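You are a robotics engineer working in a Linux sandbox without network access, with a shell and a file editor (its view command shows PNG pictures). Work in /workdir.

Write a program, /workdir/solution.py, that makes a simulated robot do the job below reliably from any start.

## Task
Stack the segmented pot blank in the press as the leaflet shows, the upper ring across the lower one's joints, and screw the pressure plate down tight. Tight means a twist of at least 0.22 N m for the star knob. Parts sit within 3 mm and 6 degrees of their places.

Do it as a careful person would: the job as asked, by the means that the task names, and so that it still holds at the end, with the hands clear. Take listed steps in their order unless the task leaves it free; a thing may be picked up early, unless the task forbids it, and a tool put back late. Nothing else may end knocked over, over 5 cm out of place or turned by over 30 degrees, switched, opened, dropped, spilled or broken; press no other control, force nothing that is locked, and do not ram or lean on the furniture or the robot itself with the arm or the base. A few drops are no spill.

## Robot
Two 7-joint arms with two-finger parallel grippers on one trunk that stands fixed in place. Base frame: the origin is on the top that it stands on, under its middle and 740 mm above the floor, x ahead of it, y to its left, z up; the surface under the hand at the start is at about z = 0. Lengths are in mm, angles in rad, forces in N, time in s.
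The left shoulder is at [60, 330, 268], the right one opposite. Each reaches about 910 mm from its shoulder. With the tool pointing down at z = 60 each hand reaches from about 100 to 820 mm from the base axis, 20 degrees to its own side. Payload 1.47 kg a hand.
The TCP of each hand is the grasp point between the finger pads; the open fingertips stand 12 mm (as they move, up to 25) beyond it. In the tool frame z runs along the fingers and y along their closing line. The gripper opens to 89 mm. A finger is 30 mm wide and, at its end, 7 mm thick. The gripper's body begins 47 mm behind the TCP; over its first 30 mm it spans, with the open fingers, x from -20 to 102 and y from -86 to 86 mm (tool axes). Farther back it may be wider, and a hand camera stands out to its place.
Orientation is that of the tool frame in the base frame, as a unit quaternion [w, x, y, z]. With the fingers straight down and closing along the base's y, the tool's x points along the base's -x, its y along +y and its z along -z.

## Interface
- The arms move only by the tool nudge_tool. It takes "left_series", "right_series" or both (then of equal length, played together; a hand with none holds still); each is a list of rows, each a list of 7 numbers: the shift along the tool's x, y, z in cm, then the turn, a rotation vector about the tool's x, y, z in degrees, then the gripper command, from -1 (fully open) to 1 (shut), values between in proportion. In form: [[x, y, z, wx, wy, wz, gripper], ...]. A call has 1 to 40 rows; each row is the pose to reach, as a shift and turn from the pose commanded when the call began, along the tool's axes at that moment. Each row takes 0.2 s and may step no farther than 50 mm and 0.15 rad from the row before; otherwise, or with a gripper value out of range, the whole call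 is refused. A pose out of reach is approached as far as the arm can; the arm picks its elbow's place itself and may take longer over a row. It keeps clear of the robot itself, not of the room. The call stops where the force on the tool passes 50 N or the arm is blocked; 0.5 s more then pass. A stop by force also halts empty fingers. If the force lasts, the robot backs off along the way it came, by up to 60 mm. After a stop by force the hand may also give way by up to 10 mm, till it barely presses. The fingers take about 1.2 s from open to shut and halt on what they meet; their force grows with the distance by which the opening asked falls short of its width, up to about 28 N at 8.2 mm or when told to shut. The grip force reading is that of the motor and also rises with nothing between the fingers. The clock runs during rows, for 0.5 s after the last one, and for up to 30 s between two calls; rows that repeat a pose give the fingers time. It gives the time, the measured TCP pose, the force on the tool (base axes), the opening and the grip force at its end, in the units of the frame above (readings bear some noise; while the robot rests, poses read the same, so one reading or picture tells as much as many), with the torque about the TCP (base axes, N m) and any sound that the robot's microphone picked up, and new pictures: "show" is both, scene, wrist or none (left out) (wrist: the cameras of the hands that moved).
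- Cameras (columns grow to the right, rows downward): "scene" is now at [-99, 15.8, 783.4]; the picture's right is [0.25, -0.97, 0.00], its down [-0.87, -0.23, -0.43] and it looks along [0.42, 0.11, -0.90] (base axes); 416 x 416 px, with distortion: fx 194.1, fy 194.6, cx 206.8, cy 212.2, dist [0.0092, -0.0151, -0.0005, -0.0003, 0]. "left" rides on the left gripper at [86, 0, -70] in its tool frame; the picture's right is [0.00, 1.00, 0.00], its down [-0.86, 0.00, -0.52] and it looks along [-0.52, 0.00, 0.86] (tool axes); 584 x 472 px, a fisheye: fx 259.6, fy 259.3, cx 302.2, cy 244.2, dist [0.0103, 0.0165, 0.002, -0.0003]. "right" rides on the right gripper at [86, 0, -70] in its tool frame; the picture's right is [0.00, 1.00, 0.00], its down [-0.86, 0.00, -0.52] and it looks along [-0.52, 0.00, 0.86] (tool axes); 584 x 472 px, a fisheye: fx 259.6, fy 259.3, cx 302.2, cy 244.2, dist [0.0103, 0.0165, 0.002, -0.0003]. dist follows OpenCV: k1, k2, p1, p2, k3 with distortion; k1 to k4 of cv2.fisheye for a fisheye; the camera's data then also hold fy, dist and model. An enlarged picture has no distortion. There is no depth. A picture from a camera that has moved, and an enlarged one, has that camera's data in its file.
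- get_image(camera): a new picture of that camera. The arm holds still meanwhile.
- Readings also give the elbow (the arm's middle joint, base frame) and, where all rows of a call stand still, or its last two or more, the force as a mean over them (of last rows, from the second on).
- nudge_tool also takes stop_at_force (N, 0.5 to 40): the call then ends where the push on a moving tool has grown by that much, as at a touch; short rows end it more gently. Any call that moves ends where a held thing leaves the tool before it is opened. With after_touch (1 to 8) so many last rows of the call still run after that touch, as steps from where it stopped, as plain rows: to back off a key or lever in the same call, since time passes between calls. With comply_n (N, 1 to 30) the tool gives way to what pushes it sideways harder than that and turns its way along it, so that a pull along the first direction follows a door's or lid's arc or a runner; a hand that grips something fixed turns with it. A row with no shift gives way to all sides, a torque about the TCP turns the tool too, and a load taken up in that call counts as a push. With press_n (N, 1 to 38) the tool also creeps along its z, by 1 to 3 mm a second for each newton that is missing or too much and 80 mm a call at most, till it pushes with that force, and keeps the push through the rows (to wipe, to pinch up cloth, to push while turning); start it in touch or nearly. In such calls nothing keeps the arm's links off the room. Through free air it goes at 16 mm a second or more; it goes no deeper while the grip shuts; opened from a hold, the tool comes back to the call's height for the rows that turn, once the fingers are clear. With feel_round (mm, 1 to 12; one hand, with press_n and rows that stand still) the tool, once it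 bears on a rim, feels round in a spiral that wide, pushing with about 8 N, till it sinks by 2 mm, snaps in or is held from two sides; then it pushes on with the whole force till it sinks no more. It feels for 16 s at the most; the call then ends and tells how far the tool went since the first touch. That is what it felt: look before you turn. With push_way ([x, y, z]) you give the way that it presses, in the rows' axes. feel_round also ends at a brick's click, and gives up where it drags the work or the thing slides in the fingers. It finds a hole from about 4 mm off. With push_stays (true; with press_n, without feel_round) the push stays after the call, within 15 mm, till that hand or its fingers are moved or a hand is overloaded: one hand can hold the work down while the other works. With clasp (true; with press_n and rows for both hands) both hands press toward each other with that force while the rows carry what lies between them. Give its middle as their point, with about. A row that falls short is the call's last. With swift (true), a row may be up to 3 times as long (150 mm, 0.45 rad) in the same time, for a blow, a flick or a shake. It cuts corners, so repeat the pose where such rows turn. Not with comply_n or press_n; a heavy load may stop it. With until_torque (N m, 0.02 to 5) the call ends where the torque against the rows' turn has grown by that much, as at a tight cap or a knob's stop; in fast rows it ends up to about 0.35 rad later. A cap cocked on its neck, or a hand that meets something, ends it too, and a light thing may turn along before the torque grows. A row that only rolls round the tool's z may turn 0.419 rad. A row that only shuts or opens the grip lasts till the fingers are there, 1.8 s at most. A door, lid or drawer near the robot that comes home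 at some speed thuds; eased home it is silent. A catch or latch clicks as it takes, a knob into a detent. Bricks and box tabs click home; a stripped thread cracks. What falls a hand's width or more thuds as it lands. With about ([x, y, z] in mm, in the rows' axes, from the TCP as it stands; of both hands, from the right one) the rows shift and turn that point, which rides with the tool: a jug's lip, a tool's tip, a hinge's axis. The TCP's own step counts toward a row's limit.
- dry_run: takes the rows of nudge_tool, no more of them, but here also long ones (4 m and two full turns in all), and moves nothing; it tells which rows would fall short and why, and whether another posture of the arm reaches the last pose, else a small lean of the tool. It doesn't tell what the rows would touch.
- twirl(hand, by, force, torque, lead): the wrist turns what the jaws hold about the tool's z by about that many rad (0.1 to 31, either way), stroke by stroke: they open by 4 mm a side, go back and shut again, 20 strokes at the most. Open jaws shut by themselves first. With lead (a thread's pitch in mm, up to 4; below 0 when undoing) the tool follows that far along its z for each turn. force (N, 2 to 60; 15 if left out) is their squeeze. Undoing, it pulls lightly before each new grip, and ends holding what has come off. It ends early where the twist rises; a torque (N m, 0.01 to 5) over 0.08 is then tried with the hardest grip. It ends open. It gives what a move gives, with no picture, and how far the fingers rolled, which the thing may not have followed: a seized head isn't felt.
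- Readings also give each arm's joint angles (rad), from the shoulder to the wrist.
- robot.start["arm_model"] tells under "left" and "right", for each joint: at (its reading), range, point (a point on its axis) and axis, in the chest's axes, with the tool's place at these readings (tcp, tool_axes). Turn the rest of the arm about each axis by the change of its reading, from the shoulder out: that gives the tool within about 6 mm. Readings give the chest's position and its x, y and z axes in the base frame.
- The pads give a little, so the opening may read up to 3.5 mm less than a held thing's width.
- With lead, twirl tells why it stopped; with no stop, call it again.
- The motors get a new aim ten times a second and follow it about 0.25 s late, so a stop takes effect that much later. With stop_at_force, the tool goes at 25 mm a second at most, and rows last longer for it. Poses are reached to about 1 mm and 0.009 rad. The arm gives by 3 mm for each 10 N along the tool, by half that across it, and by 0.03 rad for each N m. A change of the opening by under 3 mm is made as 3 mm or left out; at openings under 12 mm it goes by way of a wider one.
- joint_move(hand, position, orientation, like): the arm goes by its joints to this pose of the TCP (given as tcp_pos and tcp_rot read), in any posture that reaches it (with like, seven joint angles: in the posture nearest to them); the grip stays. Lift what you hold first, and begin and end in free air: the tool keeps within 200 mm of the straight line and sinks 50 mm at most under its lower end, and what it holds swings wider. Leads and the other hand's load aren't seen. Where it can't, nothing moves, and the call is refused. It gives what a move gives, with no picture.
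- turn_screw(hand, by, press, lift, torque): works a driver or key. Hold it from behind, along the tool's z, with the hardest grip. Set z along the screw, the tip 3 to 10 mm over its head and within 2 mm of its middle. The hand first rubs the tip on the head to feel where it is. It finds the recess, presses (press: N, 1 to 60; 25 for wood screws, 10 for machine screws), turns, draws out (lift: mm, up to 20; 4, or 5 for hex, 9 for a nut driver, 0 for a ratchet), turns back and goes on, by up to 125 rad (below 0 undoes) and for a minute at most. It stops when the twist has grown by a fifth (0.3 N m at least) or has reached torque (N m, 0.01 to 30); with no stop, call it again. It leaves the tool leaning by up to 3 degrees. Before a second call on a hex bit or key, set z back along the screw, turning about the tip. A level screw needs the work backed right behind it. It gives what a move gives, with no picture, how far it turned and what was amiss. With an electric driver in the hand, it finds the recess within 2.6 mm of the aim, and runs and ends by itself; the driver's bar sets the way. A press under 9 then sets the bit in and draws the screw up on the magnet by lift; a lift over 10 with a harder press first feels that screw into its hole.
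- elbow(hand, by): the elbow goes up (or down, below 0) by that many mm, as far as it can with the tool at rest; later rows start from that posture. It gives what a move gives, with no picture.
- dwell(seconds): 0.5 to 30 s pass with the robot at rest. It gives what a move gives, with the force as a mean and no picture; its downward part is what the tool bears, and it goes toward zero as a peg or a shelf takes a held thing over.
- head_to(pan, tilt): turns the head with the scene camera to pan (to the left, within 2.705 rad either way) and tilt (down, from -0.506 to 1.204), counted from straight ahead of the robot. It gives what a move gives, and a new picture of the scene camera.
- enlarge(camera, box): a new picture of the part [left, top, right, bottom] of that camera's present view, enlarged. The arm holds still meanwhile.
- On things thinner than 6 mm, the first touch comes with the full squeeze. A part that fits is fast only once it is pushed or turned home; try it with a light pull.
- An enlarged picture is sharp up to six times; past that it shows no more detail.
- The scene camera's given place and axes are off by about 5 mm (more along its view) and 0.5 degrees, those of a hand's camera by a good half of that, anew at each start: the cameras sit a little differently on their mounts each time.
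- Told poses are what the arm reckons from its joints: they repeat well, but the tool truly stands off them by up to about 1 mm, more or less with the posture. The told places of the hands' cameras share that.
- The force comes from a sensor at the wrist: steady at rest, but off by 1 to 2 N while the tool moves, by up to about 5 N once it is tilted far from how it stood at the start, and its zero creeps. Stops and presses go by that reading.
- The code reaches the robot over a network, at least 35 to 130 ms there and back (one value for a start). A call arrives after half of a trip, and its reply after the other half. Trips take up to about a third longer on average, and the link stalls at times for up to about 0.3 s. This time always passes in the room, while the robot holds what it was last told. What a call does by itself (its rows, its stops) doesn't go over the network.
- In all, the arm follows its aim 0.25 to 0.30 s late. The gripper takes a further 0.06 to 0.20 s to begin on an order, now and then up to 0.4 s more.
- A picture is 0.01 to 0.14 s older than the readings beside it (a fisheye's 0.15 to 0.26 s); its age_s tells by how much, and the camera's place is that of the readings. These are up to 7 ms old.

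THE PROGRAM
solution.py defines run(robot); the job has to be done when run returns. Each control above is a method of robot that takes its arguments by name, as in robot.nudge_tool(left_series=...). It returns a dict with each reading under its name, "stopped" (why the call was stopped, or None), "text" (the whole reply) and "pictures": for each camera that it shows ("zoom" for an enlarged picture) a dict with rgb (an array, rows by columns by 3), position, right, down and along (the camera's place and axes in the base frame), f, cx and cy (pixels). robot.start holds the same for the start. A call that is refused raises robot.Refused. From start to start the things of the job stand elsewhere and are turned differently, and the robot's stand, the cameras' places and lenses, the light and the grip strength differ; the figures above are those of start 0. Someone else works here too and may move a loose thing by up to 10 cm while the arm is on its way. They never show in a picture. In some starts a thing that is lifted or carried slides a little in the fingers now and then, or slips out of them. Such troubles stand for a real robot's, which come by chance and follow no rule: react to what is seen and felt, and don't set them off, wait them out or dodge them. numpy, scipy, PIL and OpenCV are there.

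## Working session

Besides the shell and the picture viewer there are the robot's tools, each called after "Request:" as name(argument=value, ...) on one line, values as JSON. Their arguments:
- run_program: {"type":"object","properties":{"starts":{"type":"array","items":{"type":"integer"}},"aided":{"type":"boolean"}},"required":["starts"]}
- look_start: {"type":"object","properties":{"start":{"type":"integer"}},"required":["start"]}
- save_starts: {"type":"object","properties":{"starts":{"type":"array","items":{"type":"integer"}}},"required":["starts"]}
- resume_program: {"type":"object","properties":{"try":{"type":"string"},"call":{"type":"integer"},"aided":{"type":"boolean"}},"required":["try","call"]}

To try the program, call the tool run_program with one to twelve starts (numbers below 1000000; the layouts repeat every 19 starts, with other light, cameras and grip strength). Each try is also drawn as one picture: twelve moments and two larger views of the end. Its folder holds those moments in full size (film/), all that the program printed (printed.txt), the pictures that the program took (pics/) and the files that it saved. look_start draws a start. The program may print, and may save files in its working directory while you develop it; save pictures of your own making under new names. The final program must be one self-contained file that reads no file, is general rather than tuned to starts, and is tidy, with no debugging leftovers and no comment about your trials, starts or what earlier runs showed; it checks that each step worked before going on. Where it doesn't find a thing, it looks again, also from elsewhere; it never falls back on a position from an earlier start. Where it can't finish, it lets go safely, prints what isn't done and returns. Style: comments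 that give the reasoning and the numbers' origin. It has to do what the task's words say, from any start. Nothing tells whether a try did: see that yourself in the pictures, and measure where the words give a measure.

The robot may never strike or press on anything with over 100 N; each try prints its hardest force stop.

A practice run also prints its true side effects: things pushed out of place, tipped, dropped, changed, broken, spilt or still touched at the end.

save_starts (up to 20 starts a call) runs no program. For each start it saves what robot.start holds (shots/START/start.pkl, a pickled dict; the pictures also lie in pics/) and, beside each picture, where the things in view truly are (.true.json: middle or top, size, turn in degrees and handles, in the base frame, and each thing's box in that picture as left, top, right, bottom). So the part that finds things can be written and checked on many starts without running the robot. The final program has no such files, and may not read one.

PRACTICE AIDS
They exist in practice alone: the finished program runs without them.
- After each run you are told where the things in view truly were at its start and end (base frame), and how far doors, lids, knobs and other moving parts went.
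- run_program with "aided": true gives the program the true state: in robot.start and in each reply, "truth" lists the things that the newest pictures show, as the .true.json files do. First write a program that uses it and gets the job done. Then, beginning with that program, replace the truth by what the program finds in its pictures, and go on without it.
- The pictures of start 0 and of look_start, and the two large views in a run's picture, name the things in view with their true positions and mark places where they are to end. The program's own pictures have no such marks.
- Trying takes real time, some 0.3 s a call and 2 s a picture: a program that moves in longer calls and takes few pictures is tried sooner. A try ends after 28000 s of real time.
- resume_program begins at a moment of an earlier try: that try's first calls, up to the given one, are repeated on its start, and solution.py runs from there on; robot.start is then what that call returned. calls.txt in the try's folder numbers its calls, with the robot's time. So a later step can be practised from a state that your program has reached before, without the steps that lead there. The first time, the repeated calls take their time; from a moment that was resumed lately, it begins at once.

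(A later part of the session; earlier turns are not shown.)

```bash
cd /workdir && cat src/40_motion.py
```

```text
# ------------------------------------------------------------------------------------------------
# Moving an arm
# ------------------------------------------------------------------------------------------------
FULL_OPENING = 88.8
TOUCH = 4.0         # twice what the force reading is off by while the tool moves
NO_LOAD = np.zeros((0, 4))
CAMERA_IN_TOOL = pose((86, 0, -70), np.array([[0, -0.8557, -0.5175], [1, 0, 0], [0, -0.5175, 0.8557]]))

# Upper arm upright, shoulder housing turned backwards, forearm out to the arm's own side: the
# least in the way of the other arm, with the hand higher than anything on the bench.
PARKED = np.array([-2.5, 0.04, 1.3, 1.65, 0.0, 1.7, 0.0])


def camera_at(place, side, lean):
    """The tool's pose that puts its camera at this place."""
    tool = pose(axes=tool_axes(side, lean))
    return shifted(tool, place - (tool @ CAMERA_IN_TOOL)[:3, 3])


class Arm:
    """One arm: its readings, the pose that it was last told, and its ways to move."""

    def __init__(self, rig, hand):
        self.rig, self.hand = rig, hand
        self.kinematics = Kinematics(rig.robot.start, hand)
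        self.read(rig.robot.start)
        self.aim = self.tcp.copy()
        self.asked_opening = FULL_OPENING
        self.load = NO_LOAD                 # balls, in the tool frame, that cover what it holds
        self.mount = np.eye(4)              # where its camera truly sits, from where it is told to
        self.press = None                   # the press as this arm sees it, its own small errors included
        self.parked = False
        self.lens = rig.robot.start["pictures"][hand]
        self.random = np.random.default_rng(0)

    def read(self, reply):
        w, x, y, z = reply[self.hand + "_tcp_rot"]
        self.tcp = pose(reply[self.hand + "_tcp_pos"], Rotation.from_quat([x, y, z, w]).as_matrix())
        self.posture = np.array(reply[self.hand + "_joint angles"])
        self.opening = reply[self.hand + "_gripper_width"]

    @property
    def other(self):
        return self.rig.arms["left" if self.hand == "right" else "right"]

    # Room ---------------------------------------------------------------------------------------
    def clearances(self, postures, in_tool, solids, other_posture, pads=True):
        """For each posture, the gap to the robot itself and the gap to the things in the room."""
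        middles, radii, numbers = self.kinematics.balls(postures, in_tool)
        others, other_radii, _ = self.other.kinematics.balls(other_posture[None], hand_balls(FULL_OPENING))
        moving = numbers >= 2
        to_robot = np.minimum(own_clearance(middles, radii, numbers), ball_gaps(
            middles[:, moving], radii[moving],
            np.vstack([others[0], MAST_BALLS[:, :3]]), np.r_[other_radii, MAST_BALLS[:, 3]]))
        counted = np.r_[LINK_BALLS[:, 0] >= 3, pads | (in_tool[:, 2] < -20)]
        middles, radii = middles[:, counted], radii[counted]
        to_room = middles[..., 2].copy()
        for solid in solids:
            low = middles[..., 2] - radii < solid.corners()[:, 2].max() + 40
            to_room[low] = np.minimum(to_room[low], solid.distance(middles[low]))
        return to_robot, (to_room - radii).min(1)

    def postures_for(self, poses, opening, solids, pads=True):
        """The postures at the first pose from which the tool can go on through the other poses.

        They come as (cost, posture), cheapest first, with the other arm as it will be parked. The
        controller keeps some 20 mm from the robot's body, so the cost rises steeply as the gap
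        between the balls shrinks towards that. The pads may be left out where they are meant to
        come close to things.
        """
        kinematics = self.kinematics
        postures = np.vstack([kinematics.seeds(poses[-1]), self.posture])
        costs = np.zeros(len(postures))
        parked = self.other.posture if self.other.parked else PARKED
        for number, goal in enumerate(poses[::-1]):
            solved, reached = kinematics.solve(goal, postures)
            if number:
                reached &= np.abs(solved - postures).max(1) < 1.0
            postures, costs = solved[reached], costs[reached]
            if not len(postures):
                return []
            to_robot, to_room = self.clearances(postures, hand_balls(opening), solids, parked, pads)
            slack = kinematics.slack(postures)
            costs = np.maximum(costs, 0.25 * np.maximum(0, 45 - to_robot) + 0.1 * np.maximum(0, 25 - to_room)
                               + 20 * np.maximum(0, 0.25 - slack) + 5 * np.maximum(0, 0.7 - postures[:, 3]))
            fine = (to_robot > 8) & (to_room > 6) & (slack > 0.04)
            postures, costs = postures[fine], costs[fine]
            if not len(postures):
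                return []
        # Plain postures are best: the elbow up, the wrist not rolled over.
        costs += 0.8 * np.abs(postures[:, 2]) + 0.6 * np.abs(postures[:, 4])
        return [(costs[i], postures[i]) for i in np.argsort(costs)]

    def gaps_now(self, postures):
        in_tool = np.vstack([hand_balls(self.opening), self.load])
        return self.clearances(postures, in_tool, self.rig.solids(), self.other.posture)

    # Long moves, by the joints --------------------------------------------------------------------
    def leg_is_clear(self, start, end, needed):
        count = int(np.max(np.abs(end - start) * [30, 30, 20, 20, 10, 10, 6])) + 2   # steps of about 20 mm
        gaps = self.gaps_now(np.linspace(start, end, count))
        return all(gap.min() >= least for gap, least in zip(gaps, needed))

    def detours(self, start, goal):
        """One or two postures to pass through: above the joints' arc or the tool's straight line, or at random."""
        between = np.linspace(start, goal, 5)
        arc = self.kinematics.tool_poses(between)
        line = arc.copy()
        line[:, :3, 3] = np.linspace(arc[0, :3, 3], arc[-1, :3, 3], 5)
        for tools, rise in product((arc, line), (10, 30, 60, 100, 160, 250)):
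            raised, reached = self.kinematics.solve(shifted(tools, rise * UP), between)
            yield from (raised[pick] for pick in ([0], [1], [2], [3], [4], [0, 4], [1, 3]) if reached[pick].all())
        spread = 0.3 + 0.25 * np.abs(goal - start)
        for _ in range(150):
            shares = self.random.uniform((0, 0.5), (0.5, 1))[self.random.integers(2):, None]
            yield start + shares * (goal - start) + spread * self.random.normal(size=(len(shares), 7))

    def route(self, goal, direct):
        """Postures to pass through on a clear way to the goal: straight, or by the least detour."""
        start = self.posture
        needed = [min(want, gap.min() - 3) for want, gap in zip((28, 18), self.gaps_now(np.array([start, goal])))]
        if direct and self.leg_is_clear(start, goal, needed):
            return [goal]

        def effort(stops):
            # A load is carried low, so that it can't fall far: 100 mm weigh as a radian of the elbow.
            height = self.kinematics.tool_poses(stops)[:, 2, 3].max() if len(self.load) else 0.0
            return norm(np.diff(stops, axis=0) * [3, 3, 2, 2, 1, 1, 0.3]).sum() + 0.5 * len(stops) + 0.02 * height

        routes = [np.vstack([start, by, goal]) for by in self.detours(start, goal)
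                  if self.kinematics.slack(by).min() > 0.1]
        for stops in sorted(routes, key=effort)[0 if direct else self.random.integers(1, 20):]:
            if all(self.leg_is_clear(a, b, needed) for a, b in zip(stops, stops[1:])):
                return stops[1:]
        raise Unreachable(f"the {self.hand} arm finds no clear way")

    def joint_leg(self, posture, halvings=4):
        """One leg, in halves if the tool would stray too far for joint_move or the leg is refused."""
        path = self.kinematics.tool_poses(np.linspace(self.posture, posture, 12))
        places = path[:, :3, 3]
        strays = norm(places - np.linspace(places[0], places[-1], 12)).max()
        sinks = min(places[0, 2], places[-1, 2]) - places[:, 2].min()
        if strays < 130 and sinks < 30 or not halvings:
            x, y, z, w = Rotation.from_matrix(path[-1, :3, :3]).as_quat().tolist()
            try:
                reply = self.rig.call("joint_move", hand=self.hand, position=places[-1].tolist(),
                                      orientation=[w, x, y, z], like=posture.tolist())
            except self.rig.robot.Refused as refusal:
                if not halvings or np.abs(posture - self.posture).max() < 0.4:
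                    raise Unreachable(f"the {self.hand} arm may not go there ({refusal})") from refusal
            else:
                self.aim = self.tcp.copy() if reply["stopped"] else path[-1]
                if reply["stopped"]:
                    raise Trouble(f"the {self.hand} arm was stopped on its way ({reply['stopped']})")
                return
        self.joint_leg((self.posture + posture) / 2, halvings - 1)
        self.joint_leg(posture, halvings - 1)

    def follow_route(self, postures):
        """Goes to the first of these postures to which there is a way; each is tried twice."""
        self.parked = False
        for posture, direct in product(postures, (True, False)):
            try:
                for stop in self.route(posture, direct):
                    self.joint_leg(stop)
                return
            except Unreachable as caught:
                trouble = caught
        raise trouble

    def park(self):
        if not self.parked:
            self.follow_route([PARKED, PARKED])
            self.parked = True
            debug("parked", self.hand, np.round(self.posture, 2).tolist())

    def travel(self, options):
        """Goes to the plainest of some (cost, posture) that is near at hand, the other arm parked."""
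        if not options:
            raise Unreachable(f"the {self.hand} arm cannot reach a pose")
        unlike = []
        for _, posture in sorted(options, key=lambda option: option[0] + 0.3 * norm(option[1] - self.posture)):
            if all(norm(posture - other) > 0.6 for other in unlike):
                unlike.append(posture)
        self.other.park()
        self.follow_route(unlike[:3])

    def travel_to(self, goal):
        self.travel(self.postures_for([goal], self.opening, self.rig.solids()))

    # Short moves, along straight lines ------------------------------------------------------------
    def rows(self, goal, step):
        shift = self.aim[:3, :3].T @ (goal[:3, 3] - self.aim[:3, 3])
        twist = turn_between(self.aim[:3, :3], goal[:3, :3])
        count = int(max(norm(shift) / step, norm(twist) / 0.12)) + 1
        grip = 1 - 2 * self.asked_opening / FULL_OPENING
        return [[*(shift * share / 10).tolist(), *np.degrees(twist * share).tolist(), grip]
                for share in np.linspace(0, 1, min(count, 39) + 1)[1:]]

    def can_move(self, goal):
        reply = self.rig.robot.dry_run(**{self.hand + "_series": self.rows(goal, 30)})
        return "fall short" not in reply["text"]

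    def move(self, goal, guard=None, step=30.0, **options):
        """Goes straight to the goal, or to a touch of that many N; tells whether it was stopped."""
        if guard:
            options["stop_at_force"] = guard
        reply = self.rig.call("nudge_tool", show="none", **{self.hand + "_series": self.rows(goal, step)}, **options)
        lost = reply["stopped"] or norm(self.tcp[:3, 3] - goal[:3, 3]) > 4
        # A stop leaves the commanded pose where the tool got to. The commanded axes are known
        # better than they read, unless the stop came in the middle of a turn.
        turned = norm(turn_between(self.tcp[:3, :3], goal[:3, :3])) > 0.02
        self.aim = pose(self.tcp[:3, 3], (self.tcp if turned else goal)[:3, :3]) if lost else goal.copy()
        return bool(lost)

    def shift(self, by, **options):
        return self.move(shifted(self.aim, by), **options)

    def feel(self, goal, step, guard=TOUCH):
        """Goes to the goal unless something is in the way; tells whether something was.

        A jerk of the arm can pass for a touch, so a touch counts when it comes again at one spot.
        """
        for _ in range(5):
            before = self.tcp[:3, 3]
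            if not self.move(goal, guard=guard, step=step):
                return False
            if norm(self.tcp[:3, 3] - before) < 1.5:
                break
        return True

    def settle(self, place, **options):
        """Takes out the joints' dead band (about 0.5 mm at the tool) with small level moves."""
        for _ in range(3):
            error = (place - self.tcp[:3, 3]) * [1, 1, 0]
            if norm(error) < 0.4 or self.shift(0.8 * error, **options):
                break

    def set_opening(self, opening):
        if opening != self.asked_opening:
            self.asked_opening = opening
            self.move(self.aim)

    # Seeing ---------------------------------------------------------------------------------------
    def look(self, points=None):
        """A picture from the hand's camera: all of its view, or enlarged round the given points."""
        self.rig.call("dwell", seconds=0.5)     # a picture is up to 0.26 s old, and the arm follows late
        if points is None:
            picture = self.rig.robot.get_image(camera=self.hand)["pictures"][self.hand]
        else:
            pixels = project(self.lens, self.tcp @ CAMERA_IN_TOOL, points)
            height, width = self.lens["rgb"].shape[:2]
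            low = np.clip(pixels.min(0), 0, [width - 40, height - 40])
            high = np.clip(pixels.max(0), low + 40, [width, height])
            picture = self.rig.robot.enlarge(camera=self.hand, box=[int(v) for v in (*low, *high)])["pictures"]["zoom"]
        return self.view(picture)

    def view(self, picture):
        return View(picture, self.mount, hand_solids(self.tcp, self.opening))
```

Request:
run_program(starts=[72,73,74,75,76,77,78,79,80,81,82,83])

```text
start 72: the program ran to its end; ended at 889 s after 516 calls; force stops 0; side effects: none; picture: runs/035_start72/film.png
truly, at the start (base frame, mm): walnut segment middle [412.0, 389.0, 11.0], turned -94.0 degrees; walnut segment middle [247.0, -81.0, 11.0], turned -106.0 degrees; maple segment middle [126.0, 170.0, 11.0], turned -142.0 degrees; maple segment middle [159.0, -274.0, 11.0], turned 13.0 degrees; padauk segment middle [560.0, -184.0, 11.0], turned -78.0 degrees; padauk segment middle [352.0, 234.0, 11.0], turned 55.0 degrees; walnut segment middle [427.0, -89.0, 11.0], turned -150.0 degrees; walnut segment middle [175.0, -9.0, 11.0], turned 132.0 degrees; maple segment middle [204.0, 257.0, 11.0], turned 113.0 degrees; maple segment middle [323.0, -88.0, 11.0], turned -46.0 degrees; padauk segment middle [191.0, 539.0, 11.0], turned 109.0 degrees; padauk segment middle [426.0, 292.0, 11.0], turned 73.0 degrees; pressure plate middle [407.0, -397.0, 16.0], turned 162.0 degrees; star knob middle [313.0, 420.0, 12.0], turned -165.0 degrees; leaflet middle [592.0, 156.0, 133.0], turned -91.0 degrees
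truly, at the end (base frame, mm): walnut segment middle [394.0, 116.0, 51.0], turned 120.0 degrees; walnut segment middle [300.0, 91.0, 29.0], turned -90.0 degrees; maple segment middle [375.0, 134.0, 29.0], turned 150.0 degrees; maple segment middle [350.0, 140.0, 51.0], turned 180.0 degrees; padauk segment middle [395.0, 66.0, 51.0], turned 60.0 degrees; padauk segment middle [374.0, 47.0, 29.0], turned 30.0 degrees; walnut segment middle [306.0, 65.0, 51.0], turned -60.0 degrees; walnut segment middle [400.0, 90.0, 29.0], turned 90.0 degrees; maple segment middle [350.0, 40.0, 51.0], turned 0.0 degrees; maple segment middle [324.0, 47.0, 29.0], turned -31.0 degrees; padauk segment middle [306.0, 115.0, 51.0], turned -120.0 degrees; padauk segment middle [325.0, 134.0, 29.0], turned -150.0 degrees; pressure plate middle [350.0, 91.0, 78.0], turned -23.0 degrees; star knob middle [350.0, 90.0, 106.0], turned -26.0 degrees; cork guard middle [275.0, 735.0, 12.0], turned 90.0 degrees; cork guard middle [275.0, 790.0, 12.0], turned 90.0 degrees
At the second maple segment of the upper ring: the maple has shifted too far in the fingers.
At the second padauk segment of the upper ring: the padauk has shifted too far in the fingers.
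The blank is stacked and the knob is tight.

start 73: the program ran to its end; ended at 803 s after 443 calls; force stops 0; side effects: none; picture: runs/035_start73/film.png
truly, at the start (base frame, mm): walnut segment middle [381.0, 544.0, 11.0], turned 19.0 degrees; walnut segment middle [179.0, -33.0, 11.0], turned 156.0 degrees; maple segment middle [183.0, 435.0, 11.0], turned -135.0 degrees; maple segment middle [143.0, -130.0, 11.0], turned -169.0 degrees; padauk segment middle [163.0, 76.0, 11.0], turned 100.0 degrees; padauk segment middle [476.0, 128.0, 11.0], turned -55.0 degrees; walnut segment middle [188.0, 233.0, 11.0], turned -133.0 degrees; walnut segment middle [495.0, -122.0, 11.0], turned 80.0 degrees; maple segment middle [438.0, 470.0, 11.0], turned 122.0 degrees; maple segment middle [385.0, -6.0, 11.0], turned 160.0 degrees; padauk segment middle [291.0, 360.0, 11.0], turned -126.0 degrees; padauk segment middle [359.0, 617.0, 11.0], turned 153.0 degrees; pressure plate middle [397.0, -267.0, 16.0], turned 178.0 degrees; star knob middle [267.0, 627.0, 12.0], turned -179.0 degrees; leaflet middle [628.0, 87.0, 133.0], turned -90.0 degrees
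truly, at the end (base frame, mm): walnut segment middle [393.0, 216.0, 51.0], turned 120.0 degrees; walnut segment middle [400.0, 189.0, 29.0], turned 90.0 degrees; maple segment middle [350.0, 139.0, 51.0], turned 0.0 degrees; maple segment middle [324.0, 148.0, 29.0], turned -30.0 degrees; padauk segment middle [325.0, 234.0, 29.0], turned -150.0 degrees; padauk segment middle [395.0, 165.0, 51.0], turned 60.0 degrees; walnut segment middle [300.0, 191.0, 29.0], turned -90.0 degrees; walnut segment middle [307.0, 166.0, 51.0], turned -60.0 degrees; maple segment middle [350.0, 241.0, 51.0], turned -180.0 degrees; maple segment middle [375.0, 234.0, 29.0], turned 150.0 degrees; padauk segment middle [375.0, 146.0, 29.0], turned 30.0 degrees; padauk segment middle [307.0, 216.0, 51.0], turned -120.0 degrees; pressure plate middle [350.0, 191.0, 78.0], turned -87.0 degrees; star knob middle [350.0, 190.0, 106.0], turned 107.0 degrees; cork guard middle [275.0, 835.0, 12.0], turned 90.0 degrees; steel spike middle [410.0, 840.0, 52.0], turned 90.0 degrees
At the first walnut segment of the lower ring: the fingers missed the walnut.
At the first walnut segment of the upper ring: the walnut is not where it was.
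The blank is stacked and the knob is tight.

start 74: the program ran to its end; ended at 823 s after 451 calls; force stops 0; side effects: none; picture: runs/035_start74/film.png
truly, at the start (base frame, mm): walnut segment middle [386.0, 349.0, 11.0], turned -24.0 degrees; walnut segment middle [374.0, -109.0, 11.0], turned 53.0 degrees; maple segment middle [294.0, 556.0, 11.0], turned 142.0 degrees; maple segment middle [197.0, -142.0, 11.0], turned -131.0 degrees; padauk segment middle [146.0, 81.0, 11.0], turned 38.0 degrees; padauk segment middle [474.0, 19.0, 11.0], turned -115.0 degrees; walnut segment middle [558.0, -301.0, 11.0], turned -1.0 degrees; walnut segment middle [352.0, -26.0, 11.0], turned 13.0 degrees; maple segment middle [131.0, -14.0, 11.0], turned 64.0 degrees; maple segment middle [431.0, -194.0, 11.0], turned 15.0 degrees; padauk segment middle [258.0, 272.0, 11.0], turned -107.0 degrees; padauk segment middle [394.0, 467.0, 11.0], turned -25.0 degrees; pressure plate middle [216.0, -336.0, 16.0], turned 146.0 degrees; star knob middle [324.0, 269.0, 12.0], turned 5.0 degrees; leaflet middle [627.0, 99.0, 133.0], turned -92.0 degrees
truly, at the end (base frame, mm): walnut segment middle [300.0, 90.0, 29.0], turned -90.0 degrees; walnut segment middle [400.0, 90.0, 29.0], turned 90.0 degrees; maple segment middle [350.0, 141.0, 51.0], turned -180.0 degrees; maple segment middle [325.0, 46.0, 29.0], turned -30.0 degrees; padauk segment middle [375.0, 46.0, 29.0], turned 30.0 degrees; padauk segment middle [394.0, 65.0, 51.0], turned 60.0 degrees; walnut segment middle [394.0, 116.0, 51.0], turned 120.0 degrees; walnut segment middle [306.0, 65.0, 51.0], turned -60.0 degrees; maple segment middle [351.0, 40.0, 51.0], turned 0.0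 degrees; maple segment middle [376.0, 134.0, 29.0], turned 150.0 degrees; padauk segment middle [306.0, 116.0, 51.0], turned -120.0 degrees; padauk segment middle [326.0, 134.0, 29.0], turned -150.0 degrees; pressure plate middle [350.0, 91.0, 78.0], turned 109.0 degrees; star knob middle [350.0, 90.0, 106.0], turned -111.0 degrees; cork guard middle [275.0, 735.0, 12.0], turned 90.0 degrees; cork guard middle [275.0, 790.0, 12.0], turned 90.0 degrees
At the second padauk segment of the upper ring: the padauk lies otherwise than it seemed to.
The blank is stacked and the knob is tight.

start 75: the program ran to its end; ended at 827 s after 475 calls; force stops 0; side effects: none; picture: runs/035_start75/film.png
truly, at the start (base frame, mm): walnut segment middle [426.0, 363.0, 11.0], turned 49.0 degrees; walnut segment middle [312.0, -98.0, 11.0], turned -163.0 degrees; maple segment middle [356.0, 530.0, 11.0], turned -120.0 degrees; maple segment middle [108.0, -130.0, 11.0], turned 91.0 degrees; padauk segment middle [336.0, 4.0, 11.0], turned -132.0 degrees; padauk segment middle [256.0, 618.0, 11.0], turned -51.0 degrees; walnut segment middle [89.0, 119.0, 11.0], turned -51.0 degrees; walnut segment middle [473.0, -46.0, 11.0], turned 147.0 degrees; maple segment middle [190.0, 514.0, 11.0], turned 125.0 degrees; maple segment middle [570.0, -31.0, 11.0], turned 70.0 degrees; padauk segment middle [486.0, 562.0, 11.0], turned 12.0 degrees; padauk segment middle [176.0, 252.0, 11.0], turned -104.0 degrees; pressure plate middle [392.0, -274.0, 16.0], turned 152.0 degrees; star knob middle [342.0, 424.0, 12.0], turned 102.0 degrees; leaflet middle [602.0, 239.0, 133.0], turned -91.0 degrees
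truly, at the end (base frame, mm): walnut segment middle [300.0, 190.0, 29.0], turned -90.0 degrees; walnut segment middle [394.0, 216.0, 51.0], turned 120.0 degrees; maple segment middle [375.0, 234.0, 29.0], turned 150.0 degrees; maple segment middle [325.0, 146.0, 29.0], turned -30.0 degrees; padauk segment middle [324.0, 234.0, 29.0], turned -150.0 degrees; padauk segment middle [306.0, 216.0, 51.0], turned -120.0 degrees; walnut segment middle [306.0, 165.0, 51.0], turned -60.0 degrees; walnut segment middle [400.0, 190.0, 29.0], turned 90.0 degrees; maple segment middle [349.0, 140.0, 51.0], turned 0.0 degrees; maple segment middle [350.0, 241.0, 51.0], turned 180.0 degrees; padauk segment middle [374.0, 147.0, 29.0], turned 30.0 degrees; padauk segment middle [395.0, 165.0, 51.0], turned 60.0 degrees; pressure plate middle [350.0, 190.0, 78.0], turned -3.0 degrees; star knob middle [350.0, 190.0, 106.0], turned -73.0 degrees; cork guard middle [275.0, 835.0, 12.0], turned 90.0 degrees; steel spike middle [410.0, 840.0, 52.0], turned 90.0 degrees
At the pressure plate: the plate slipped out of the fingers.
The blank is stacked and the knob is tight.

start 76: the program ran to its end; ended at 947 s after 546 calls; force stops 0; side effects: none; picture: runs/035_start76/film.png
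truly, at the start (base frame, mm): walnut segment middle [159.0, 233.0, 11.0], turned 84.0 degrees; walnut segment middle [456.0, -66.0, 11.0], turned 136.0 degrees; maple segment middle [190.0, 137.0, 11.0], turned -125.0 degrees; maple segment middle [236.0, -57.0, 11.0], turned -82.0 degrees; padauk segment middle [352.0, 35.0, 11.0], turned -105.0 degrees; padauk segment middle [115.0, 431.0, 11.0], turned 113.0 degrees; walnut segment middle [222.0, -144.0, 11.0], turned 136.0 degrees; walnut segment middle [105.0, 146.0, 11.0], turned 39.0 degrees; maple segment middle [217.0, 633.0, 11.0], turned -6.0 degrees; maple segment middle [423.0, 31.0, 11.0], turned -40.0 degrees; padauk segment middle [322.0, 406.0, 11.0], turned -30.0 degrees; padauk segment middle [368.0, 481.0, 11.0], turned -141.0 degrees; pressure plate middle [311.0, -281.0, 16.0], turned -23.0 degrees; star knob middle [408.0, 349.0, 12.0], turned 141.0 degrees; leaflet middle [631.0, 220.0, 133.0], turned -90.0 degrees
truly, at the end (base frame, mm): walnut segment middle [306.0, 164.0, 51.0], turned -60.0 degrees; walnut segment middle [400.0, 190.0, 29.0], turned 90.0 degrees; maple segment middle [350.0, 139.0, 51.0], turned 0.0 degrees; maple segment middle [375.0, 233.0, 29.0], turned 150.0 degrees; padauk segment middle [394.0, 165.0, 51.0], turned 60.0 degrees; padauk segment middle [306.0, 216.0, 51.0], turned -120.0 degrees; walnut segment middle [300.0, 190.0, 29.0], turned -90.0 degrees; walnut segment middle [395.0, 216.0, 51.0], turned 120.0 degrees; maple segment middle [352.0, 241.0, 51.0], turned -180.0 degrees; maple segment middle [325.0, 147.0, 29.0], turned -30.0 degrees; padauk segment middle [375.0, 146.0, 29.0], turned 30.0 degrees; padauk segment middle [325.0, 233.0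, 29.0], turned -150.0 degrees; pressure plate middle [351.0, 190.0, 78.0], turned -49.0 degrees; star knob middle [350.0, 190.0, 106.0], turned -50.0 degrees; steel spike middle [410.0, 840.0, 52.0], turned 90.0 degrees; drilled spike block middle [410.0, 900.0, 14.0], turned -90.0 degrees
At the first walnut segment of the upper ring: the fingers missed the walnut.
At the first walnut segment of the upper ring: the walnut is not where it was.
At the star knob: the knob slipped out of the fingers.
At the star knob: what lies there is no knob, or does not lie level.
The blank is stacked and the knob is tight.

start 77: the program ran to its end; ended at 826 s after 464 calls; force stops 0; side effects: none; picture: runs/035_start77/film.png
truly, at the start (base frame, mm): walnut segment middle [467.0, 184.0, 11.0], turned 23.0 degrees; walnut segment middle [364.0, -112.0, 11.0], turned 70.0 degrees; maple segment middle [386.0, 495.0, 11.0], turned 80.0 degrees; maple segment middle [103.0, -137.0, 11.0], turned 112.0 degrees; padauk segment middle [442.0, -202.0, 11.0], turned 48.0 degrees; padauk segment middle [349.0, 382.0, 11.0], turned 55.0 degrees; walnut segment middle [291.0, -137.0, 11.0], turned -106.0 degrees; walnut segment middle [208.0, -90.0, 11.0], turned 37.0 degrees; maple segment middle [197.0, 251.0, 11.0], turned -16.0 degrees; maple segment middle [285.0, -249.0, 11.0], turned 141.0 degrees; padauk segment middle [350.0, 189.0, 11.0], turned -86.0 degrees; padauk segment middle [196.0, 26.0, 11.0], turned -147.0 degrees; pressure plate middle [410.0, -415.0, 16.0], turned 76.0 degrees; star knob middle [183.0, 350.0, 12.0], turned -66.0 degrees; leaflet middle [620.0, 52.0, 133.0], turned -90.0 degrees
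truly, at the end (base frame, mm): walnut segment middle [305.0, 16.0, 51.0], turned -60.0 degrees; walnut segment middle [400.0, 40.0, 29.0], turned 90.0 degrees; maple segment middle [350.0, -10.0, 51.0], turned 0.0 degrees; maple segment middle [375.0, 84.0, 29.0], turned 150.0 degrees; padauk segment middle [325.0, 84.0, 29.0], turned -150.0 degrees; padauk segment middle [374.0, -4.0, 29.0], turned 30.0 degrees; walnut segment middle [394.0, 66.0, 51.0], turned 120.0 degrees; walnut segment middle [300.0, 41.0, 29.0], turned -90.0 degrees; maple segment middle [350.0, 91.0, 51.0], turned 180.0 degrees; maple segment middle [324.0, -3.0, 29.0], turned -30.0 degrees; padauk segment middle [395.0, 16.0, 51.0], turned 60.0 degrees; padauk segment middle [306.0, 67.0, 51.0], turned -120.0 degrees; pressure plate middle [350.0, 41.0, 78.0], turned 7.0 degrees; star knob middle [350.0, 40.0, 106.0], turned -93.0 degrees; steel spike middle [410.0, 690.0, 52.0], turned 90.0 degrees; drilled spike block middle [410.0, 750.0, 14.0], turned -90.0 degrees
At the second walnut segment of the lower ring: the walnut is not where it was.
The blank is stacked and the knob is tight.

start 78: the program ran to its end; ended at 791 s after 457 calls; force stops 0; side effects: none; picture: runs/035_start78/film.png
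truly, at the start (base frame, mm): walnut segment middle [304.0, -84.0, 11.0], turned 117.0 degrees; walnut segment middle [563.0, -582.0, 11.0], turned -36.0 degrees; maple segment middle [213.0, -268.0, 11.0], turned 130.0 degrees; maple segment middle [115.0, -567.0, 11.0], turned -121.0 degrees; padauk segment middle [205.0, -731.0, 11.0], turned 95.0 degrees; padauk segment middle [202.0, 39.0, 11.0], turned 18.0 degrees; walnut segment middle [360.0, -604.0, 11.0], turned -68.0 degrees; walnut segment middle [195.0, -439.0, 11.0], turned 143.0 degrees; maple segment middle [64.0, -127.0, 11.0], turned -56.0 degrees; maple segment middle [477.0, -547.0, 11.0], turned 99.0 degrees; padauk segment middle [442.0, 80.0, 11.0], turned -8.0 degrees; padauk segment middle [194.0, -171.0, 11.0], turned -160.0 degrees; pressure plate middle [340.0, -725.0, 16.0], turned 90.0 degrees; star knob middle [361.0, 155.0, 12.0], turned 108.0 degrees
truly, at the end (base frame, mm): walnut segment middle [300.0, -310.0, 29.0], turned -90.0 degrees; walnut segment middle [400.0, -310.0, 29.0], turned 90.0 degrees; maple segment middle [350.0, -360.0, 51.0], turned 0.0 degrees; maple segment middle [325.0, -353.0, 29.0], turned -30.0 degrees; padauk segment middle [393.0, -335.0, 51.0], turned 60.0 degrees; padauk segment middle [375.0, -353.0, 29.0], turned 30.0 degrees; walnut segment middle [394.0, -283.0, 51.0], turned 120.0 degrees; walnut segment middle [306.0, -335.0, 51.0], turned -60.0 degrees; maple segment middle [376.0, -267.0, 29.0], turned 150.0 degrees; maple segment middle [351.0, -259.0, 51.0], turned 180.0 degrees; padauk segment middle [325.0, -267.0, 29.0], turned -150.0 degrees; padauk segment middle [306.0, -285.0, 51.0], turned -120.0 degrees; pressure plate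 middle [350.0, -309.0, 78.0], turned -146.0 degrees; star knob middle [350.0, -310.0, 106.0], turned 17.0 degrees; cork guard middle [275.0, 445.0, 12.0], turned 90.0 degrees
The blank is stacked and the knob is tight.

start 79: the program ran to its end; ended at 861 s after 484 calls; force stops 0; side effects: none; picture: runs/035_start79/film.png
truly, at the start (base frame, mm): walnut segment middle [146.0, 537.0, 11.0], turned -54.0 degrees; walnut segment middle [169.0, -235.0, 11.0], turned 35.0 degrees; maple segment middle [464.0, 286.0, 11.0], turned 75.0 degrees; maple segment middle [301.0, 16.0, 11.0], turned -48.0 degrees; padauk segment middle [127.0, 120.0, 11.0], turned -177.0 degrees; padauk segment middle [405.0, 618.0, 11.0], turned -155.0 degrees; walnut segment middle [191.0, -69.0, 11.0], turned -19.0 degrees; walnut segment middle [383.0, -24.0, 11.0], turned 45.0 degrees; maple segment middle [425.0, 404.0, 11.0], turned 78.0 degrees; maple segment middle [181.0, 55.0, 11.0], turned -144.0 degrees; padauk segment middle [181.0, 393.0, 11.0], turned 35.0 degrees; padauk segment middle [169.0, 267.0, 11.0], turned -168.0 degrees; pressure plate middle [418.0, -227.0, 16.0], turned -70.0 degrees; star knob middle [303.0, 456.0, 12.0], turned -53.0 degrees; leaflet middle [621.0, 212.0, 133.0], turned -92.0 degrees
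truly, at the end (base frame, mm): walnut segment middle [307.0, 165.0, 51.0], turned -60.0 degrees; walnut segment middle [394.0, 216.0, 51.0], turned 120.0 degrees; maple segment middle [351.0, 139.0, 51.0], turned 0.0 degrees; maple segment middle [324.0, 147.0, 29.0], turned -30.0 degrees; padauk segment middle [374.0, 146.0, 29.0], turned 29.0 degrees; padauk segment middle [325.0, 234.0, 29.0], turned -150.0 degrees; walnut segment middle [300.0, 191.0, 29.0], turned -90.0 degrees; walnut segment middle [400.0, 190.0, 29.0], turned 90.0 degrees; maple segment middle [350.0, 241.0, 51.0], turned -180.0 degrees; maple segment middle [375.0, 234.0, 29.0], turned 150.0 degrees; padauk segment middle [395.0, 164.0, 51.0], turned 60.0 degrees; padauk segment middle [306.0, 216.0, 51.0], turned -120.0 degrees; pressure plate middle [351.0, 190.0, 78.0], turned -95.0 degrees; star knob middle [350.0, 190.0, 106.0], turned -72.0 degrees; cork guard middle [275.0, 835.0, 12.0], turned 90.0 degrees; cork guard middle [275.0, 890.0, 12.0], turned 90.0 degrees
At the second walnut segment of the upper ring: the fingers missed the walnut.
At the second walnut segment of the upper ring: the walnut is not where it was.
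The blank is stacked and the knob is tight.

start 80: the program ran to its end; ended at 783 s after 441 calls; force stops 0; side effects: none; picture: runs/035_start80/film.png
truly, at the start (base frame, mm): walnut segment middle [522.0, 453.0, 11.0], turned -128.0 degrees; walnut segment middle [200.0, -13.0, 11.0], turned 22.0 degrees; maple segment middle [121.0, 417.0, 11.0], turned 158.0 degrees; maple segment middle [174.0, -135.0, 11.0], turned 75.0 degrees; padauk segment middle [151.0, 87.0, 11.0], turned 21.0 degrees; padauk segment middle [367.0, 302.0, 11.0], turned -100.0 degrees; walnut segment middle [276.0, -217.0, 11.0], turned -16.0 degrees; walnut segment middle [449.0, -169.0, 11.0], turned -146.0 degrees; maple segment middle [280.0, 408.0, 11.0], turned 153.0 degrees; maple segment middle [388.0, -82.0, 11.0], turned -28.0 degrees; padauk segment middle [484.0, 201.0, 11.0], turned -80.0 degrees; padauk segment middle [200.0, 191.0, 11.0], turned 74.0 degrees; pressure plate middle [340.0, -369.0, 16.0], turned -72.0 degrees; star knob middle [400.0, 460.0, 12.0], turned -157.0 degrees; leaflet middle [625.0, 74.0, 133.0], turned -88.0 degrees
truly, at the end (base frame, mm): walnut segment middle [400.0, 91.0, 29.0], turned 90.0 degrees; walnut segment middle [395.0, 116.0, 51.0], turned 120.0 degrees; maple segment middle [351.0, 141.0, 51.0], turned 180.0 degrees; maple segment middle [376.0, 134.0, 29.0], turned 150.0 degrees; padauk segment middle [394.0, 65.0, 51.0], turned 60.0 degrees; padauk segment middle [376.0, 47.0, 29.0], turned 30.0 degrees; walnut segment middle [300.0, 90.0, 29.0], turned -90.0 degrees; walnut segment middle [306.0, 65.0, 51.0], turned -60.0 degrees; maple segment middle [350.0, 40.0, 51.0], turned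 0.0 degrees; maple segment middle [325.0, 47.0, 29.0], turned -30.0 degrees; padauk segment middle [305.0, 116.0, 51.0], turned -120.0 degrees; padauk segment middle [325.0, 133.0, 29.0], turned -150.0 degrees; pressure plate middle [350.0, 91.0, 78.0], turned -137.0 degrees; star knob middle [350.0, 90.0, 106.0], turned 94.0 degrees; cork guard middle [275.0, 735.0, 12.0], turned 90.0 degrees; cork guard middle [275.0, 790.0, 12.0], turned 90.0 degrees
The blank is stacked and the knob is tight.

start 81: the program ran to its end; ended at 774 s after 425 calls; force stops 0; side effects: none; picture: runs/035_start81/film.png
truly, at the start (base frame, mm): walnut segment middle [200.0, 358.0, 11.0], turned 149.0 degrees; walnut segment middle [129.0, -160.0, 11.0], turned 132.0 degrees; maple segment middle [273.0, 533.0, 11.0], turned -142.0 degrees; maple segment middle [193.0, -75.0, 11.0], turned 165.0 degrees; padauk segment middle [293.0, -38.0, 11.0], turned -71.0 degrees; padauk segment middle [444.0, 386.0, 11.0], turned -139.0 degrees; walnut segment middle [395.0, -87.0, 11.0], turned 82.0 degrees; walnut segment middle [458.0, 19.0, 11.0], turned -42.0 degrees; maple segment middle [437.0, 630.0, 11.0], turned 92.0 degrees; maple segment middle [200.0, 198.0, 11.0], turned 81.0 degrees; padauk segment middle [425.0, 498.0, 11.0], turned -167.0 degrees; padauk segment middle [280.0, 466.0, 11.0], turned 177.0 degrees; pressure plate middle [382.0, -220.0, 16.0], turned 94.0 degrees; star knob middle [340.0, 384.0, 12.0], turned 82.0 degrees; leaflet middle [624.0, 190.0, 133.0], turned -90.0 degrees
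truly, at the end (base frame, mm): walnut segment middle [394.0, 216.0, 51.0], turned 120.0 degrees; walnut segment middle [300.0, 190.0, 29.0], turned -90.0 degrees; maple segment middle [376.0, 234.0, 29.0], turned 150.0 degrees; maple segment middle [324.0, 147.0, 29.0], turned -30.0 degrees; padauk segment middle [375.0, 147.0, 29.0], turned 30.0 degrees; padauk segment middle [394.0, 164.0, 51.0], turned 60.0 degrees; walnut segment middle [400.0, 190.0, 29.0], turned 90.0 degrees; walnut segment middle [306.0, 164.0, 51.0], turned -60.0 degrees; maple segment middle [350.0, 138.0, 51.0], turned 0.0 degrees; maple segment middle [350.0, 241.0, 51.0], turned 180.0 degrees; padauk segment middle [325.0, 234.0, 29.0], turned -150.0 degrees; padauk segment middle [306.0, 215.0, 51.0], turned -120.0 degrees; pressure plate middle [350.0, 190.0, 78.0], turned -112.0 degrees; star knob middle [350.0, 190.0, 106.0], turned -132.0 degrees; cork guard middle [275.0, 835.0, 12.0], turned 90.0 degrees; steel spike middle [410.0, 840.0, 52.0], turned 90.0 degrees
The blank is stacked and the knob is tight.

start 82: the program ran to its end; ended at 820 s after 470 calls; force stops 0; side effects: none; picture: runs/035_start82/film.png
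truly, at the start (base frame, mm): walnut segment middle [466.0, -78.0, 11.0], turned 83.0 degrees; walnut segment middle [155.0, -96.0, 11.0], turned 59.0 degrees; maple segment middle [376.0, 178.0, 11.0], turned -6.0 degrees; maple segment middle [422.0, -223.0, 11.0], turned -6.0 degrees; padauk segment middle [365.0, -313.0, 11.0], turned 155.0 degrees; padauk segment middle [366.0, -130.0, 11.0], turned -45.0 degrees; walnut segment middle [195.0, -14.0, 11.0], turned -154.0 degrees; walnut segment middle [64.0, -162.0, 11.0], turned 90.0 degrees; maple segment middle [281.0, 429.0, 11.0], turned -21.0 degrees; maple segment middle [289.0, -214.0, 11.0], turned -119.0 degrees; padauk segment middle [149.0, 69.0, 11.0], turned -21.0 degrees; padauk segment middle [557.0, 271.0, 11.0], turned -95.0 degrees; pressure plate middle [271.0, -455.0, 16.0], turned -121.0 degrees; star knob middle [301.0, 241.0, 12.0], turned 12.0 degrees; leaflet middle [628.0, -35.0, 133.0], turned -91.0 degrees
truly, at the end (base frame, mm): walnut segment middle [305.0, -35.0, 51.0], turned -60.0 degrees; walnut segment middle [400.0, -11.0, 29.0], turned 90.0 degrees; maple segment middle [376.0, 33.0, 29.0], turned 150.0 degrees; maple segment middle [350.0, 41.0, 51.0], turned -180.0 degrees; padauk segment middle [325.0, 33.0, 29.0], turned -150.0 degrees; padauk segment middle [394.0, -35.0, 51.0], turned 60.0 degrees; walnut segment middle [300.0, -10.0, 29.0], turned -90.0 degrees; walnut segment middle [393.0, 15.0, 51.0], turned 120.0 degrees; maple segment middle [350.0, -60.0, 51.0], turned 0.0 degrees; maple segment middle [324.0, -53.0, 29.0], turned -30.0 degrees; padauk segment middle [374.0, -54.0, 29.0], turned 30.0 degrees; padauk segment middle [306.0, 15.0, 51.0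], turned -120.0 degrees; pressure plate middle [350.0, -9.0, 78.0], turned -73.0 degrees; star knob middle [350.0, -10.0, 106.0], turned -119.0 degrees; steel spike middle [410.0, 720.0, 52.0], turned 90.0 degrees; steel spike middle [410.0, 680.0, 52.0], turned 90.0 degrees
The blank is stacked and the knob is tight.

start 83: the program ran to its end; ended at 912 s after 532 calls; force stops 0; side effects: none; picture: runs/035_start83/film.png
truly, at the start (base frame, mm): walnut segment middle [308.0, 428.0, 11.0], turned 87.0 degrees; walnut segment middle [441.0, -5.0, 11.0], turned -53.0 degrees; maple segment middle [487.0, 562.0, 11.0], turned 35.0 degrees; maple segment middle [302.0, 20.0, 11.0], turned 45.0 degrees; padauk segment middle [471.0, 232.0, 11.0], turned 133.0 degrees; padauk segment middle [196.0, 81.0, 11.0], turned 56.0 degrees; walnut segment middle [305.0, -70.0, 11.0], turned 119.0 degrees; walnut segment middle [72.0, 85.0, 11.0], turned 56.0 degrees; maple segment middle [300.0, 586.0, 11.0], turned 66.0 degrees; maple segment middle [340.0, -272.0, 11.0], turned 92.0 degrees; padauk segment middle [149.0, 173.0, 11.0], turned 122.0 degrees; padauk segment middle [373.0, 378.0, 11.0], turned 84.0 degrees; pressure plate middle [539.0, -146.0, 16.0], turned 71.0 degrees; star knob middle [512.0, 444.0, 12.0], turned -29.0 degrees; leaflet middle [617.0, 173.0, 133.0], turned -90.0 degrees
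truly, at the end (base frame, mm): walnut segment middle [300.0, 190.0, 29.0], turned -90.0 degrees; walnut segment middle [400.0, 190.0, 29.0], turned 90.0 degrees; maple segment middle [350.0, 140.0, 51.0], turned 0.0 degrees; maple segment middle [351.0, 241.0, 51.0], turned -179.0 degrees; padauk segment middle [393.0, 165.0, 51.0], turned 60.0 degrees; padauk segment middle [305.0, 216.0, 51.0], turned -120.0 degrees; walnut segment middle [394.0, 216.0, 51.0], turned 120.0 degrees; walnut segment middle [306.0, 166.0, 51.0], turned -60.0 degrees; maple segment middle [375.0, 234.0, 29.0], turned 150.0 degrees; maple segment middle [325.0, 147.0, 29.0], turned -30.0 degrees; padauk segment middle [375.0, 147.0, 29.0], turned 30.0 degrees; padauk segment middle [324.0, 234.0, 29.0], turned -150.0 degrees; pressure plate middle [350.0, 191.0, 78.0], turned 132.0 degrees; star knob middle [350.0, 190.0, 106.0], turned 108.0 degrees; cork guard middle [275.0, 835.0, 12.0], turned 90.0 degrees; steel spike middle [410.0, 840.0, 52.0], turned 90.0 degrees
At the first walnut segment of the lower ring: the fingers missed the walnut.
At the second maple segment of the lower ring: the maple slipped out of the fingers.
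At the first padauk segment of the lower ring: the padauk lies otherwise than it seemed to.
At the second padauk segment of the upper ring: the padauk lies otherwise than it seemed to.
The blank is stacked and the knob is tight.
```

```bash
cd /workdir && ls runs/035_start76 runs/035_start76/film && cmp solution.py dev/final_035.py && echo same
```

```text
runs/035_start76:
calls.txt
film
film.png
pics
printed.txt
solution.py

runs/035_start76/film:
00_0s.png
01_44s.png
02_79s.png
03_101s.png
04_143s.png
05_201s.png
06_280s.png
07_389s.png
08_540s.png
09_633s.png
10_753s.png
11_947s.png
same
```

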